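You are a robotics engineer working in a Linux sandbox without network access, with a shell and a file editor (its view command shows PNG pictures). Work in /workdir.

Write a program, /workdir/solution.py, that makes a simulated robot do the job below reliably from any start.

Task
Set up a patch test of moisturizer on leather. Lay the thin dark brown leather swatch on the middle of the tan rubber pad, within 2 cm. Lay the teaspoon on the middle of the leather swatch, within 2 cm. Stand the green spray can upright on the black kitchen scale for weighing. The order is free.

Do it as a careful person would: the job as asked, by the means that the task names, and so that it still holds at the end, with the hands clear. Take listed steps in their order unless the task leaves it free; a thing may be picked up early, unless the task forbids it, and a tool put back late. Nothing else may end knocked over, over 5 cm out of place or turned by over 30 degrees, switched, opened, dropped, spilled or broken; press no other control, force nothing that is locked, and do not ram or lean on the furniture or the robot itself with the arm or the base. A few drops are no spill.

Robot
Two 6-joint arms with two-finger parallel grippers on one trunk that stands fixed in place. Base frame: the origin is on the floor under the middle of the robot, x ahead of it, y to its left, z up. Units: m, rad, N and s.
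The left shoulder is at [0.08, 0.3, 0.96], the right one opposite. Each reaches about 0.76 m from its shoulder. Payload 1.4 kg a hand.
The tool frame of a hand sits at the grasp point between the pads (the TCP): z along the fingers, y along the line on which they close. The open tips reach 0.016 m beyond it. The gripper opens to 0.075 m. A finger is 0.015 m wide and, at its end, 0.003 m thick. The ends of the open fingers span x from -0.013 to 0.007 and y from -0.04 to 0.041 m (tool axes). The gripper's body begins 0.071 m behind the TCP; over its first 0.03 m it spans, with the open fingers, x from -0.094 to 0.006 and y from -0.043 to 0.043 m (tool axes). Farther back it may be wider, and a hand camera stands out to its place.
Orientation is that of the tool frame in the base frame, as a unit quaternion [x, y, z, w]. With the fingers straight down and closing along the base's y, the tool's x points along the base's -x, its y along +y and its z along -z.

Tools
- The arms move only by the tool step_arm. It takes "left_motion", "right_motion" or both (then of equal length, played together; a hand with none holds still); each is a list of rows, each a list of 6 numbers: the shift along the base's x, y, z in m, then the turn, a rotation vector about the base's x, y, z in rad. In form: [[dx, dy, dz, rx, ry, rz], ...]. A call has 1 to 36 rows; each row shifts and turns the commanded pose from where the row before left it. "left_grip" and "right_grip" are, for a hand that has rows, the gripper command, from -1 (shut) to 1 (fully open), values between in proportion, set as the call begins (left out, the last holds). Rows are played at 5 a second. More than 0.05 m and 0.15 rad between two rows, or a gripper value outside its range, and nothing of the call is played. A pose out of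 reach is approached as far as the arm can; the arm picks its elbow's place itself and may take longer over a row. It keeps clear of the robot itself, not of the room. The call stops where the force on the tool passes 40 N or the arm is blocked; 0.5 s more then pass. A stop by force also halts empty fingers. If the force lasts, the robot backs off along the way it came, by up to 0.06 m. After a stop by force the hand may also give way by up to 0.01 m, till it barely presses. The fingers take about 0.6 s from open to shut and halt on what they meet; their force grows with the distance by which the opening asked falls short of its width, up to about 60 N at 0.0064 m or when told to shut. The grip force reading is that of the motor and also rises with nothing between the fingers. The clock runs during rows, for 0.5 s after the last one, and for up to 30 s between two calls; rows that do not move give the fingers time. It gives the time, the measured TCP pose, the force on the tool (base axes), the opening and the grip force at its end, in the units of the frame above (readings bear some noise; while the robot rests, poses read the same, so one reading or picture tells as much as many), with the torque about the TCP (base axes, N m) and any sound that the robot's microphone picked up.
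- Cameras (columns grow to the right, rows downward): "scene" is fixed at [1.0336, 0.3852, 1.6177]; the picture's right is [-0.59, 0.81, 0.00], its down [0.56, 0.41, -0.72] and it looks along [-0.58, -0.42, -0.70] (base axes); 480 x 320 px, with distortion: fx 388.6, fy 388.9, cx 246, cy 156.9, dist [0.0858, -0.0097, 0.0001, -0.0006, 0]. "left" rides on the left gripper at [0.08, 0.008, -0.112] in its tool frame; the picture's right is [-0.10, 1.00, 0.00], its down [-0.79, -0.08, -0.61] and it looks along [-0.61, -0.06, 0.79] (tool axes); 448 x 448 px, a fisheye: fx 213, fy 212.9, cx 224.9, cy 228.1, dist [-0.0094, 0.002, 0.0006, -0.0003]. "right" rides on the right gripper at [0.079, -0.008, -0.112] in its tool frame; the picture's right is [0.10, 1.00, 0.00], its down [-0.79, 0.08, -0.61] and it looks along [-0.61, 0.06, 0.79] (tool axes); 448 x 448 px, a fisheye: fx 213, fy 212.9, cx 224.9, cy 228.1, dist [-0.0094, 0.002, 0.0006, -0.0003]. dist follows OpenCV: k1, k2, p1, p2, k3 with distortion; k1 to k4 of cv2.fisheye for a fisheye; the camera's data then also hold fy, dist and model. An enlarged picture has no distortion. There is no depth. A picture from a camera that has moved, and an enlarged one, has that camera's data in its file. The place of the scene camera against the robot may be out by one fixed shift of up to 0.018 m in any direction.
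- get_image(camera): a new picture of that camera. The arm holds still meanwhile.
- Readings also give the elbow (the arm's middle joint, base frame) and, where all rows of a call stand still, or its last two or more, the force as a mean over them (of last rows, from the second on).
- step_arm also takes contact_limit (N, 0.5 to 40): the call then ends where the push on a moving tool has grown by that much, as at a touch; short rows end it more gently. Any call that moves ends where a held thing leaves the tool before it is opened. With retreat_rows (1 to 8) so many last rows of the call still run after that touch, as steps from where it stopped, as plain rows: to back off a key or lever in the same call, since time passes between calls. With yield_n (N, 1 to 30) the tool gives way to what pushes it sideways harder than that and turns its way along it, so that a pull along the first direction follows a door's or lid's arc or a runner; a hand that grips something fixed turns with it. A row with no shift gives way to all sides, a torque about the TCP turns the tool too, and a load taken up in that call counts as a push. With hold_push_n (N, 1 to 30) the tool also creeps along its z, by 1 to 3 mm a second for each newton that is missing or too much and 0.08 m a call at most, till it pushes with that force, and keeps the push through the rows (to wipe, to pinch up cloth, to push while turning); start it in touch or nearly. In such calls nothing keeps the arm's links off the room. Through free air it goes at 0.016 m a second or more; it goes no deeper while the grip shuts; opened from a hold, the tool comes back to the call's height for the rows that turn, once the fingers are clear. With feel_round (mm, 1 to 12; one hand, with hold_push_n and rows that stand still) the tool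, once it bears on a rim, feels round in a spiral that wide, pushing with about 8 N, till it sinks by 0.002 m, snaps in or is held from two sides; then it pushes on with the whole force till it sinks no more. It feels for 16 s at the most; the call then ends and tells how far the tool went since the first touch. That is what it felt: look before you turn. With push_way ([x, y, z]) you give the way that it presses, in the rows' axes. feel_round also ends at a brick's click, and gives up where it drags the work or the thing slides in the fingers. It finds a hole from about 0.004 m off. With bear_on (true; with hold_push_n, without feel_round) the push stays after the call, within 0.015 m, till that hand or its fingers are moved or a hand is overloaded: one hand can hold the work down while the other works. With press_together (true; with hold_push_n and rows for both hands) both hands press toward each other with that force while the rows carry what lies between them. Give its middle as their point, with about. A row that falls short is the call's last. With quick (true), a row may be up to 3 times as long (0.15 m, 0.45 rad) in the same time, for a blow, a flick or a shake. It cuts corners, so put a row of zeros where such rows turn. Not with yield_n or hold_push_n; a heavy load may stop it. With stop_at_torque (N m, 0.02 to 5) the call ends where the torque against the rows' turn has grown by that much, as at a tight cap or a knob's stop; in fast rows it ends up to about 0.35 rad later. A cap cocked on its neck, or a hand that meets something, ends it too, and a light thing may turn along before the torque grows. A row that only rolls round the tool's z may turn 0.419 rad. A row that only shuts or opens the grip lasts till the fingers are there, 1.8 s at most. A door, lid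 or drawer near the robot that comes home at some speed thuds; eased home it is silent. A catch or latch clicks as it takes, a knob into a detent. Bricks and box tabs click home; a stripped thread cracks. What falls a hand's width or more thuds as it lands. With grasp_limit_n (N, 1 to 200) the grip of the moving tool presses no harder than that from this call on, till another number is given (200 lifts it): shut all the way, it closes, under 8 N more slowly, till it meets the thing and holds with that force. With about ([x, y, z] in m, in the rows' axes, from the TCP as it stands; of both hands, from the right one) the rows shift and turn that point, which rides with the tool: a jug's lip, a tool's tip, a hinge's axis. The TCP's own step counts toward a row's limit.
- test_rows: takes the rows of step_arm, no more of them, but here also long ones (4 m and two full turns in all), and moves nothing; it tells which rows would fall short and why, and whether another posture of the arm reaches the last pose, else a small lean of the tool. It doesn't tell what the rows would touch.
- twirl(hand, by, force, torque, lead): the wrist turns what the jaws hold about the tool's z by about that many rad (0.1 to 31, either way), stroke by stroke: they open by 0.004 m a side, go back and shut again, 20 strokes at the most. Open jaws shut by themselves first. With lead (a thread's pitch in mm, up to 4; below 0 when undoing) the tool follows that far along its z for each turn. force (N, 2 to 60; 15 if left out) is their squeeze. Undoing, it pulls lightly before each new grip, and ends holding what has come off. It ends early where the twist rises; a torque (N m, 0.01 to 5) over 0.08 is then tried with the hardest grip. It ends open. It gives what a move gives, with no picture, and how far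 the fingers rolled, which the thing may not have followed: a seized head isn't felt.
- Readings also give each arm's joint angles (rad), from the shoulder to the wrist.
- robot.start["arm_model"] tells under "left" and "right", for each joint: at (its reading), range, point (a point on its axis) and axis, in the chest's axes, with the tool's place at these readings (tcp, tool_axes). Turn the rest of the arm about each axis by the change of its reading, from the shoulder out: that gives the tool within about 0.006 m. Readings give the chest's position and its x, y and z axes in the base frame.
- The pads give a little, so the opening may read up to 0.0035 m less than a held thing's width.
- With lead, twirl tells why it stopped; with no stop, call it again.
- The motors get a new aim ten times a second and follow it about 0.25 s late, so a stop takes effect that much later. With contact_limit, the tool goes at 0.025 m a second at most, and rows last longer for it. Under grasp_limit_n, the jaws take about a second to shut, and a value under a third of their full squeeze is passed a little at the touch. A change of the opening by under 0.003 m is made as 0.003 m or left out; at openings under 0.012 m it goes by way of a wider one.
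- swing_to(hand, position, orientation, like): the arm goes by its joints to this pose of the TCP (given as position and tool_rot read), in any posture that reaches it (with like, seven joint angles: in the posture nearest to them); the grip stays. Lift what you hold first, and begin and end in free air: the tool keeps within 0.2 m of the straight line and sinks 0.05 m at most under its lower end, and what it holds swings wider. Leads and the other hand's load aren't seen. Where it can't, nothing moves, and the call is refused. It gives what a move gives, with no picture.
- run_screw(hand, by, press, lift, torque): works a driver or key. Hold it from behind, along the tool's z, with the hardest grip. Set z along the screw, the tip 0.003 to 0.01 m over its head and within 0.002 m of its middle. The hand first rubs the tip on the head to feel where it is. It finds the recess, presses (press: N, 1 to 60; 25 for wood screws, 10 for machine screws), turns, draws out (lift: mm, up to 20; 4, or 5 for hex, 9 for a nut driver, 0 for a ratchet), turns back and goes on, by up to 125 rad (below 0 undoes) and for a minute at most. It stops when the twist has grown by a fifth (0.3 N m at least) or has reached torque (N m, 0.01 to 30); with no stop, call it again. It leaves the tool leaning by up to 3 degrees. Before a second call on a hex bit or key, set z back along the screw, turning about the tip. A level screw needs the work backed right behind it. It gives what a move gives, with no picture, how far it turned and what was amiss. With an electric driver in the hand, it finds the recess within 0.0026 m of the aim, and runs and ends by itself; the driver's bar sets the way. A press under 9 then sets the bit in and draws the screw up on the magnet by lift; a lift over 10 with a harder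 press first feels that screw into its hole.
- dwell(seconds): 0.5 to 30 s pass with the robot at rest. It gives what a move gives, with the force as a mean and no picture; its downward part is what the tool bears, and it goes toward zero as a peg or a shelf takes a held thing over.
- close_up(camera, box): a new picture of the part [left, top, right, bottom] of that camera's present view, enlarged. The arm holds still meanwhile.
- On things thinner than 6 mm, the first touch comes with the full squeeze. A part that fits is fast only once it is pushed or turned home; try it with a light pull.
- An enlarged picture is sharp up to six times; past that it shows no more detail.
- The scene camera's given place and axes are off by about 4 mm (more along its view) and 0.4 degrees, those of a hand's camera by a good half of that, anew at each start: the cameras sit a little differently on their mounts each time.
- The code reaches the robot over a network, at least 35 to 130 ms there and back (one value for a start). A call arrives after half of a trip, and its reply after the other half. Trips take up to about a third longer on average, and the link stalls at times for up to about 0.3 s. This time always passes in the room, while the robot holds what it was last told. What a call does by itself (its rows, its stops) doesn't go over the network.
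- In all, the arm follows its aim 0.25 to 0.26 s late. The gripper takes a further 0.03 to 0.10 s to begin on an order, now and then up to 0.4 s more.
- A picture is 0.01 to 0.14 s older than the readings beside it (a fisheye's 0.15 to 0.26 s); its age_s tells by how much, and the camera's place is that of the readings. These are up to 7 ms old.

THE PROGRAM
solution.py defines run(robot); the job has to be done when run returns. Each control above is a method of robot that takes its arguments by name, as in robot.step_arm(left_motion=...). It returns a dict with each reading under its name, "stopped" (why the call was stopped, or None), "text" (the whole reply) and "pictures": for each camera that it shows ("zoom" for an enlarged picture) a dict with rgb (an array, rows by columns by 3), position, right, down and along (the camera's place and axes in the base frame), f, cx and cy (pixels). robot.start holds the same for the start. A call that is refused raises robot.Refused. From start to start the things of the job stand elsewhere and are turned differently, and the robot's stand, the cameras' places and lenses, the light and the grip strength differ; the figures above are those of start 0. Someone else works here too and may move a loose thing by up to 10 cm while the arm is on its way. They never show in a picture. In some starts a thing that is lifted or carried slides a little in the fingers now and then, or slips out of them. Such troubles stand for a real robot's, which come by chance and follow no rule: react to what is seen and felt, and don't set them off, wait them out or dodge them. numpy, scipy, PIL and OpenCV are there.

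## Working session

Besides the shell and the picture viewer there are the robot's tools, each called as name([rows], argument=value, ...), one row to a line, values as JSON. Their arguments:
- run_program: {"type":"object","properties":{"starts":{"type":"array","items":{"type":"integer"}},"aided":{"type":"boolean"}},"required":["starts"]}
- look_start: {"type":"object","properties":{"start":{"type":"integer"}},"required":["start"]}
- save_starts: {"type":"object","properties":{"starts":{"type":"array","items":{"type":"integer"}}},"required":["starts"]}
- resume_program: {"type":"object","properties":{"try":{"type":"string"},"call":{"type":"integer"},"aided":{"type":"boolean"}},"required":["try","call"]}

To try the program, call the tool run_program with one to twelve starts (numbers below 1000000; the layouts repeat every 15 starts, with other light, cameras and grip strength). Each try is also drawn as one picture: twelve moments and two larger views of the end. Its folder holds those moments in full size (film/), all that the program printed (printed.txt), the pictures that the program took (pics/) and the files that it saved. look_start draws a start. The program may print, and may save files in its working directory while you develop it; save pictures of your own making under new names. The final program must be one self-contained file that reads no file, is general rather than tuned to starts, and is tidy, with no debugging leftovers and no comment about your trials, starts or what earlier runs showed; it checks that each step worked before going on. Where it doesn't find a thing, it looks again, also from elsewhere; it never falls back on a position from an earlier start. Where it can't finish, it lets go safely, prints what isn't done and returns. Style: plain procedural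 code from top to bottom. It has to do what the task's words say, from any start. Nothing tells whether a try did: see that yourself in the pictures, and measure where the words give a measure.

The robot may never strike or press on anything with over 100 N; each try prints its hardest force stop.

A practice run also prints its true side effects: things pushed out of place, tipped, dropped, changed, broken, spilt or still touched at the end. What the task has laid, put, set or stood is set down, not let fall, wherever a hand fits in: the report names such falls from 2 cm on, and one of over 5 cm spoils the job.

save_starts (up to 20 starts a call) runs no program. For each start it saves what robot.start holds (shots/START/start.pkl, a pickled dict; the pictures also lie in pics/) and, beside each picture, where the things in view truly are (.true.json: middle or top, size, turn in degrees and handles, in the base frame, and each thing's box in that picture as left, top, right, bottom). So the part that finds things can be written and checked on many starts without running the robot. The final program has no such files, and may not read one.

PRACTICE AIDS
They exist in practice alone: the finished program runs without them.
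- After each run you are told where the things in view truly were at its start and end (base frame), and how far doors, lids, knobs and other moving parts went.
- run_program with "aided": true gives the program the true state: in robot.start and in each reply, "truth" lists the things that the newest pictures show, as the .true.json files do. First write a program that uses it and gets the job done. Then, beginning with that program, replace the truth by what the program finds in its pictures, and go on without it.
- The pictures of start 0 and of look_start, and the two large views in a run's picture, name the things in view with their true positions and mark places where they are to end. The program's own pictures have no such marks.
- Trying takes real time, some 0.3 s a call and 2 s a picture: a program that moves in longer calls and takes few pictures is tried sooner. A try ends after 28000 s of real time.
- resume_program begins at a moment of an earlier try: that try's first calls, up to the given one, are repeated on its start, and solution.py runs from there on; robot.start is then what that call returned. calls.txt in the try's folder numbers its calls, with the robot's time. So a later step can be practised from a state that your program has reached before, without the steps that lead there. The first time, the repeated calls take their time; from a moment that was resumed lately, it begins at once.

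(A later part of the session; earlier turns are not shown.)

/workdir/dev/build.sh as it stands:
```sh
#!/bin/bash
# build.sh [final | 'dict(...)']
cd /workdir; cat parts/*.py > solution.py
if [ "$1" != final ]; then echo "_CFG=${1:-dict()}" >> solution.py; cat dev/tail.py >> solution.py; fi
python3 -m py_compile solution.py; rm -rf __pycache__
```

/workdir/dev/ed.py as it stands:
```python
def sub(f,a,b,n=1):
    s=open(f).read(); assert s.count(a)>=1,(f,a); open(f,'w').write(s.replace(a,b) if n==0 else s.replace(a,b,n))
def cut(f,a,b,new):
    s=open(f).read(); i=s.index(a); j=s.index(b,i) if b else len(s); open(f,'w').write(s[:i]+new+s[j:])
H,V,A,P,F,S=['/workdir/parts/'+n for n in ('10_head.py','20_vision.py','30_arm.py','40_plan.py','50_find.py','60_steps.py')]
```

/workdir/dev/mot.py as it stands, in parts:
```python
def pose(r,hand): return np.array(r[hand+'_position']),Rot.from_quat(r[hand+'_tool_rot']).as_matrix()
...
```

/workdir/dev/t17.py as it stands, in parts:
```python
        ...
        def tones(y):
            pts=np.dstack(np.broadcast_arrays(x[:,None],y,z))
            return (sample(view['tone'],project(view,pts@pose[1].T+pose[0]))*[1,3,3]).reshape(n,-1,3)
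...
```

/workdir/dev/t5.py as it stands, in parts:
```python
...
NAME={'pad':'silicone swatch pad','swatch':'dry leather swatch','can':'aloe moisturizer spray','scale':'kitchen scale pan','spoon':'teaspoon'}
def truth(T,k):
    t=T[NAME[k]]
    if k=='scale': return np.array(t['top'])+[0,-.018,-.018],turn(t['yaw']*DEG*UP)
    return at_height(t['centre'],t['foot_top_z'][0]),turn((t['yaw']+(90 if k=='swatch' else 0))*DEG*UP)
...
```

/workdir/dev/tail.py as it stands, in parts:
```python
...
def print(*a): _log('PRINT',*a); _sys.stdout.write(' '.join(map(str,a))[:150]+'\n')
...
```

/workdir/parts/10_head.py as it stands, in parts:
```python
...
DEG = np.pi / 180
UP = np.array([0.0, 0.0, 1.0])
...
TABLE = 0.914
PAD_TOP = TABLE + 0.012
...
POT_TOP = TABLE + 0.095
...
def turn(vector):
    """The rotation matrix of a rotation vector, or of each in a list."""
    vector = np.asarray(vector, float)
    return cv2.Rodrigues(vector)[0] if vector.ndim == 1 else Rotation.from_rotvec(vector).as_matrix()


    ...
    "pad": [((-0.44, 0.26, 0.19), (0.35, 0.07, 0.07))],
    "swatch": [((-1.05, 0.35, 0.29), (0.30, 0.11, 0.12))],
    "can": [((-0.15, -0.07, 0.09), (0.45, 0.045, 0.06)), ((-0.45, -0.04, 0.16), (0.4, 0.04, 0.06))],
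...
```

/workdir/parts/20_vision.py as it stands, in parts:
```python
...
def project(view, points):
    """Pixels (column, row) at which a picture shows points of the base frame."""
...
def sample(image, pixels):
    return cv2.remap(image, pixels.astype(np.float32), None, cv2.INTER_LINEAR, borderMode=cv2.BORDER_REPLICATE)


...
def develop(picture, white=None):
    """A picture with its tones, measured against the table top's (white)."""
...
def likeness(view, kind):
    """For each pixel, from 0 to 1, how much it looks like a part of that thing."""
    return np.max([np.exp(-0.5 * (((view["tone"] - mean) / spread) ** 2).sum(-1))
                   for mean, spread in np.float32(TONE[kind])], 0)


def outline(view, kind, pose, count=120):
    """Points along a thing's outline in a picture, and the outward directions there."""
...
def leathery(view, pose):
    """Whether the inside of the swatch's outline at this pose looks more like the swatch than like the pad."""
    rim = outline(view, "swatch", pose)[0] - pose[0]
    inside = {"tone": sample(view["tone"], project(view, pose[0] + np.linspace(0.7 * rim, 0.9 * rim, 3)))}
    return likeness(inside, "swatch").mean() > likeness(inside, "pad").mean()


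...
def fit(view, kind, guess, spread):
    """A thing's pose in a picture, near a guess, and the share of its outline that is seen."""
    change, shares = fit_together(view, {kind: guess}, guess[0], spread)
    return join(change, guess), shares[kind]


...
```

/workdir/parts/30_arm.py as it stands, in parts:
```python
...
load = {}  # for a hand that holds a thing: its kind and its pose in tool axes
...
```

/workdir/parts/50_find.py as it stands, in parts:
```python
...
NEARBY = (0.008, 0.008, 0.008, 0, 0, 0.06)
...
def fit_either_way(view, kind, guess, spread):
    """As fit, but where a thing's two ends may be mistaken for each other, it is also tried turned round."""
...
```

View /workdir/dev/m.png

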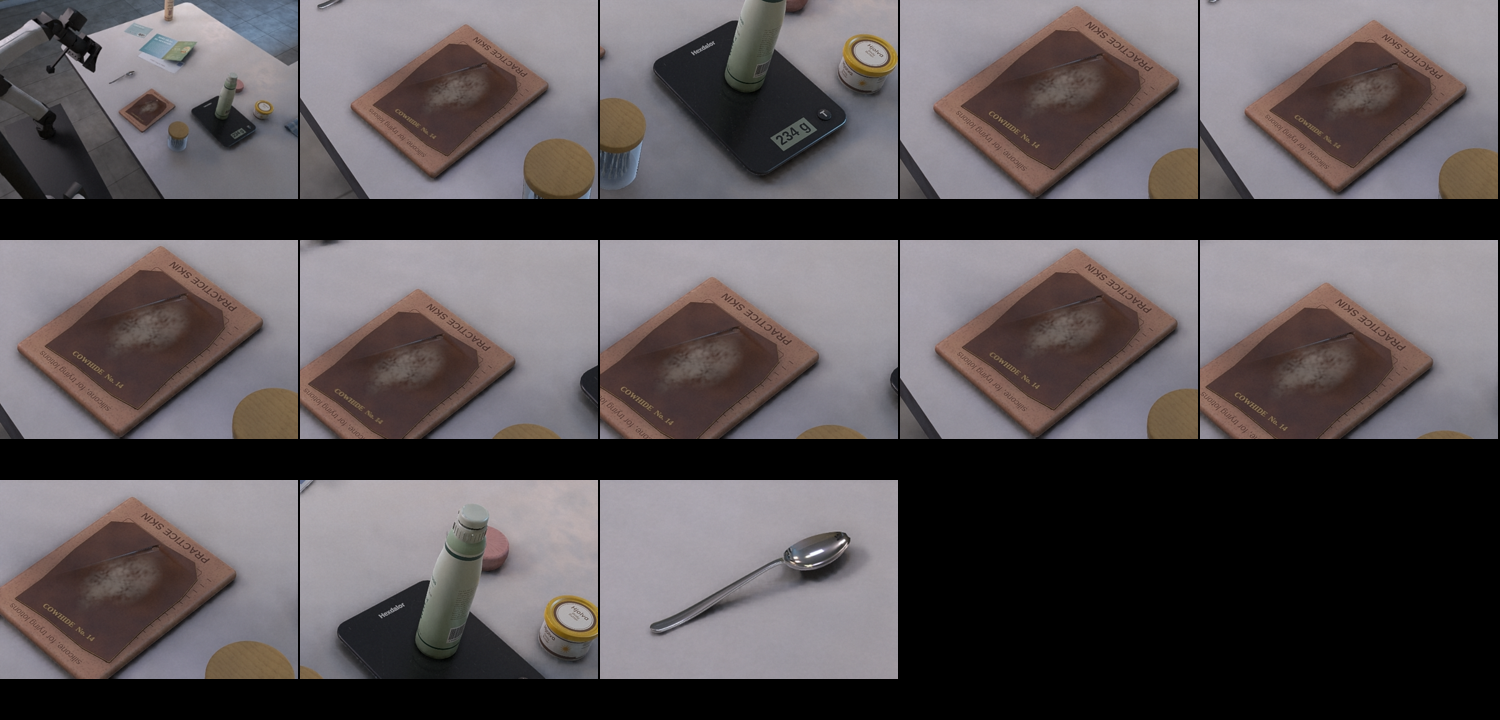

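```bash
cd /workdir && cat > dev/t37.py <<'E'
import os; os.environ['OMP_NUM_THREADS']='1'
import sys,glob,json
from PIL import Image
for f in sorted(glob.glob('/workdir/parts/*.py')): exec(open(f).read())
def pic(p):
    j=json.load(open(p+'.json')); j={k:(np.array(v) if isinstance(v,list) else v) for k,v in j.items()}
    j['rgb']=np.array(Image.open(p+'.png').convert('RGB')); return j
d='runs/030_start418/pics/'
def inside(view,pose,kind='swatch',a=0.7,b=0.9):
    rim = outline(view, kind, pose)[0] - pose[0]
    return {"tone": sample(view["tone"], project(view, pose[0] + np.linspace(a * rim, b * rim, 3)))}
for whole,zooms,guess in [('139_scene',['142_zoom','143_zoom'],(np.array([0.454,0.133,PAD_TOP]),turn(-74*DEG*UP))),('004_scene',['007_zoom','008_zoom','009_zoom'],(np.array([0.46,-0.07,POT_TOP]),turn(-90*DEG*UP)))]:
    w=develop(pic(d+whole)); print(whole,w['white'])
    for z in zooms:
        v=develop(pic(d+z),w['white']); pose,share=fit_either_way(v,'swatch',guess,NEARBY); I=inside(v,pose)
        print(z,np.round(pose[0],3),round(share,2),leathery(v,pose),np.median(I['tone'].reshape(-1,3),0).round(2),likeness(I,'swatch').mean(),likeness(I,'pad').mean())
v=develop(pic(d+'140_zoom'),develop(pic(d+'139_scene'))['white']); pose,share=fit(v,'pad',(np.array([0.455,0.137,TABLE]),turn(102*DEG*UP)),NEARBY); print('pad',share,np.median(inside(v,pose,'pad',0.85,0.9)['tone'].reshape(-1,3),0).round(2))
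E
python3 dev/t37.py; sed -n 1,40p dev/t5.py
```

```text
139_scene [ 4.8264685   0.02045107 -0.04293346]
142_zoom [0.451 0.133 0.939] 0.5 False [-0.7   0.25  0.1 ] 0.07450875 0.29445755
143_zoom [0.459 0.129 0.926] 0.49 False [-0.72  0.25  0.09] 0.08199464 0.24016507
004_scene [ 4.847142    0.02123785 -0.04323244]
007_zoom [ 0.463 -0.072  1.007] 0.38 False [-0.74  0.2   0.04] 0.03236674 0.079030015
008_zoom [ 0.486 -0.078  1.017] 0.45 False [-0.75  0.21  0.05] 0.060802564 0.074083254
009_zoom [ 0.463 -0.071  1.006] 0.41 False [-0.75  0.2   0.04] 0.03152461 0.075644925
pad 1.0 [-0.21  0.24  0.15]
import glob
for f in ('parts/10_head.py','parts/20_vision.py'): exec(open(f).read())
import pickle,json,time
NAME={'pad':'silicone swatch pad','swatch':'dry leather swatch','can':'aloe moisturizer spray','scale':'kitchen scale pan','spoon':'teaspoon'}
def truth(T,k):
    t=T[NAME[k]]
    if k=='scale': return np.array(t['top'])+[0,-.018,-.018],turn(t['yaw']*DEG*UP)
    return at_height(t['centre'],t['foot_top_z'][0]),turn((t['yaw']+(90 if k=='swatch' else 0))*DEG*UP)
if __name__=='__main__':
  res={k:[] for k in NAME}
  for i in range(55):
    v=develop(pickle.load(open(f'shots/{i}/start.pkl','rb'))['pictures']['scene'])
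    T={t['name']:t for t in json.load(open(f'shots/{i}/pics/000_scene.true.json'))['things']}
    for k in NAME:
        p=truth(T,k); C=candidates(v,k,p[0][2]); d=[apart(c[1][0],p[0]) for c in C]
        j=int(np.argmin(d)); oth=max(c[0] for n,c in enumerate(C) if n!=j)
        res[k].append((C[j][0],oth,d[j]))
        if j or d[j]>0.035: print(i,k,[round(c[0],2) for c in C],np.round(d,3))
  for k,r in res.items(): print(k,np.percentile(r,[0,10,50,90,100],axis=0).T.round(3).tolist())
```

save_starts(starts=[500,501,502,503,504,505,506,507,508,509,510,511,512,513,514,515,516,517,518,519])

```text
shots/500: start.pkl, pics/000_scene.true.json, pics/000_right.true.json, pics/000_left.true.json
shots/501: start.pkl, pics/000_scene.true.json, pics/000_right.true.json, pics/000_left.true.json
shots/502: start.pkl, pics/000_scene.true.json, pics/000_right.true.json, pics/000_left.true.json
shots/503: start.pkl, pics/000_scene.true.json, pics/000_right.true.json, pics/000_left.true.json
shots/504: start.pkl, pics/000_scene.true.json, pics/000_right.true.json, pics/000_left.true.json
shots/505: start.pkl, pics/000_scene.true.json, pics/000_right.true.json, pics/000_left.true.json
shots/506: start.pkl, pics/000_scene.true.json, pics/000_right.true.json, pics/000_left.true.json
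shots/507: start.pkl, pics/000_scene.true.json, pics/000_right.true.json, pics/000_left.true.json
shots/508: start.pkl, pics/000_scene.true.json, pics/000_right.true.json, pics/000_left.true.json
shots/509: start.pkl, pics/000_scene.true.json, pics/000_right.true.json, pics/000_left.true.json
shots/510: start.pkl, pics/000_scene.true.json, pics/000_right.true.json, pics/000_left.true.json
shots/511: start.pkl, pics/000_scene.true.json, pics/000_right.true.json, pics/000_left.true.json
shots/512: start.pkl, pics/000_scene.true.json, pics/000_right.true.json, pics/000_left.true.json
shots/513: start.pkl, pics/000_scene.true.json, pics/000_right.true.json, pics/000_left.true.json
shots/514: start.pkl, pics/000_scene.true.json, pics/000_right.true.json, pics/000_left.true.json
shots/515: start.pkl, pics/000_scene.true.json, pics/000_right.true.json, pics/000_left.true.json
shots/516: start.pkl, pics/000_scene.true.json, pics/000_right.true.json, pics/000_left.true.json
shots/517: start.pkl, pics/000_scene.true.json, pics/000_right.true.json, pics/000_left.true.json
shots/518: start.pkl, pics/000_scene.true.json, pics/000_right.true.json, pics/000_left.true.json
shots/519: start.pkl, pics/000_scene.true.json, pics/000_right.true.json, pics/000_left.true.json
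```

save_starts(starts=[520,521,522,523,524,525,526,527,528,529,530,531,532,533,534,535,536,537,538,539])

```text
shots/520: start.pkl, pics/000_scene.true.json, pics/000_right.true.json, pics/000_left.true.json
shots/521: start.pkl, pics/000_scene.true.json, pics/000_right.true.json, pics/000_left.true.json
shots/522: start.pkl, pics/000_scene.true.json, pics/000_right.true.json, pics/000_left.true.json
shots/523: start.pkl, pics/000_scene.true.json, pics/000_right.true.json, pics/000_left.true.json
shots/524: start.pkl, pics/000_scene.true.json, pics/000_right.true.json, pics/000_left.true.json
shots/525: start.pkl, pics/000_scene.true.json, pics/000_right.true.json, pics/000_left.true.json
shots/526: start.pkl, pics/000_scene.true.json, pics/000_right.true.json, pics/000_left.true.json
shots/527: start.pkl, pics/000_scene.true.json, pics/000_right.true.json, pics/000_left.true.json
shots/528: start.pkl, pics/000_scene.true.json, pics/000_right.true.json, pics/000_left.true.json
shots/529: start.pkl, pics/000_scene.true.json, pics/000_right.true.json, pics/000_left.true.json
shots/530: start.pkl, pics/000_scene.true.json, pics/000_right.true.json, pics/000_left.true.json
shots/531: start.pkl, pics/000_scene.true.json, pics/000_right.true.json, pics/000_left.true.json
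shots/532: start.pkl, pics/000_scene.true.json, pics/000_right.true.json, pics/000_left.true.json
shots/533: start.pkl, pics/000_scene.true.json, pics/000_right.true.json, pics/000_left.true.json
shots/534: start.pkl, pics/000_scene.true.json, pics/000_right.true.json, pics/000_left.true.json
shots/535: start.pkl, pics/000_scene.true.json, pics/000_right.true.json, pics/000_left.true.json
shots/536: start.pkl, pics/000_scene.true.json, pics/000_right.true.json, pics/000_left.true.json
shots/537: start.pkl, pics/000_scene.true.json, pics/000_right.true.json, pics/000_left.true.json
shots/538: start.pkl, pics/000_scene.true.json, pics/000_right.true.json, pics/000_left.true.json
shots/539: start.pkl, pics/000_scene.true.json, pics/000_right.true.json, pics/000_left.true.json
```

save_starts(starts=[540,541,542,543,544,545,546,547,548,549,550,551,552,553,554,555,556,557,558,559])

```text
shots/540: start.pkl, pics/000_scene.true.json, pics/000_right.true.json, pics/000_left.true.json
shots/541: start.pkl, pics/000_scene.true.json, pics/000_right.true.json, pics/000_left.true.json
shots/542: start.pkl, pics/000_scene.true.json, pics/000_right.true.json, pics/000_left.true.json
shots/543: start.pkl, pics/000_scene.true.json, pics/000_right.true.json, pics/000_left.true.json
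shots/544: start.pkl, pics/000_scene.true.json, pics/000_right.true.json, pics/000_left.true.json
shots/545: start.pkl, pics/000_scene.true.json, pics/000_right.true.json, pics/000_left.true.json
shots/546: start.pkl, pics/000_scene.true.json, pics/000_right.true.json, pics/000_left.true.json
shots/547: start.pkl, pics/000_scene.true.json, pics/000_right.true.json, pics/000_left.true.json
shots/548: start.pkl, pics/000_scene.true.json, pics/000_right.true.json, pics/000_left.true.json
shots/549: start.pkl, pics/000_scene.true.json, pics/000_right.true.json, pics/000_left.true.json
shots/550: start.pkl, pics/000_scene.true.json, pics/000_right.true.json, pics/000_left.true.json
shots/551: start.pkl, pics/000_scene.true.json, pics/000_right.true.json, pics/000_left.true.json
shots/552: start.pkl, pics/000_scene.true.json, pics/000_right.true.json, pics/000_left.true.json
shots/553: start.pkl, pics/000_scene.true.json, pics/000_right.true.json, pics/000_left.true.json
shots/554: start.pkl, pics/000_scene.true.json, pics/000_right.true.json, pics/000_left.true.json
shots/555: start.pkl, pics/000_scene.true.json, pics/000_right.true.json, pics/000_left.true.json
shots/556: start.pkl, pics/000_scene.true.json, pics/000_right.true.json, pics/000_left.true.json
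shots/557: start.pkl, pics/000_scene.true.json, pics/000_right.true.json, pics/000_left.true.json
shots/558: start.pkl, pics/000_scene.true.json, pics/000_right.true.json, pics/000_left.true.json
shots/559: start.pkl, pics/000_scene.true.json, pics/000_right.true.json, pics/000_left.true.json
```

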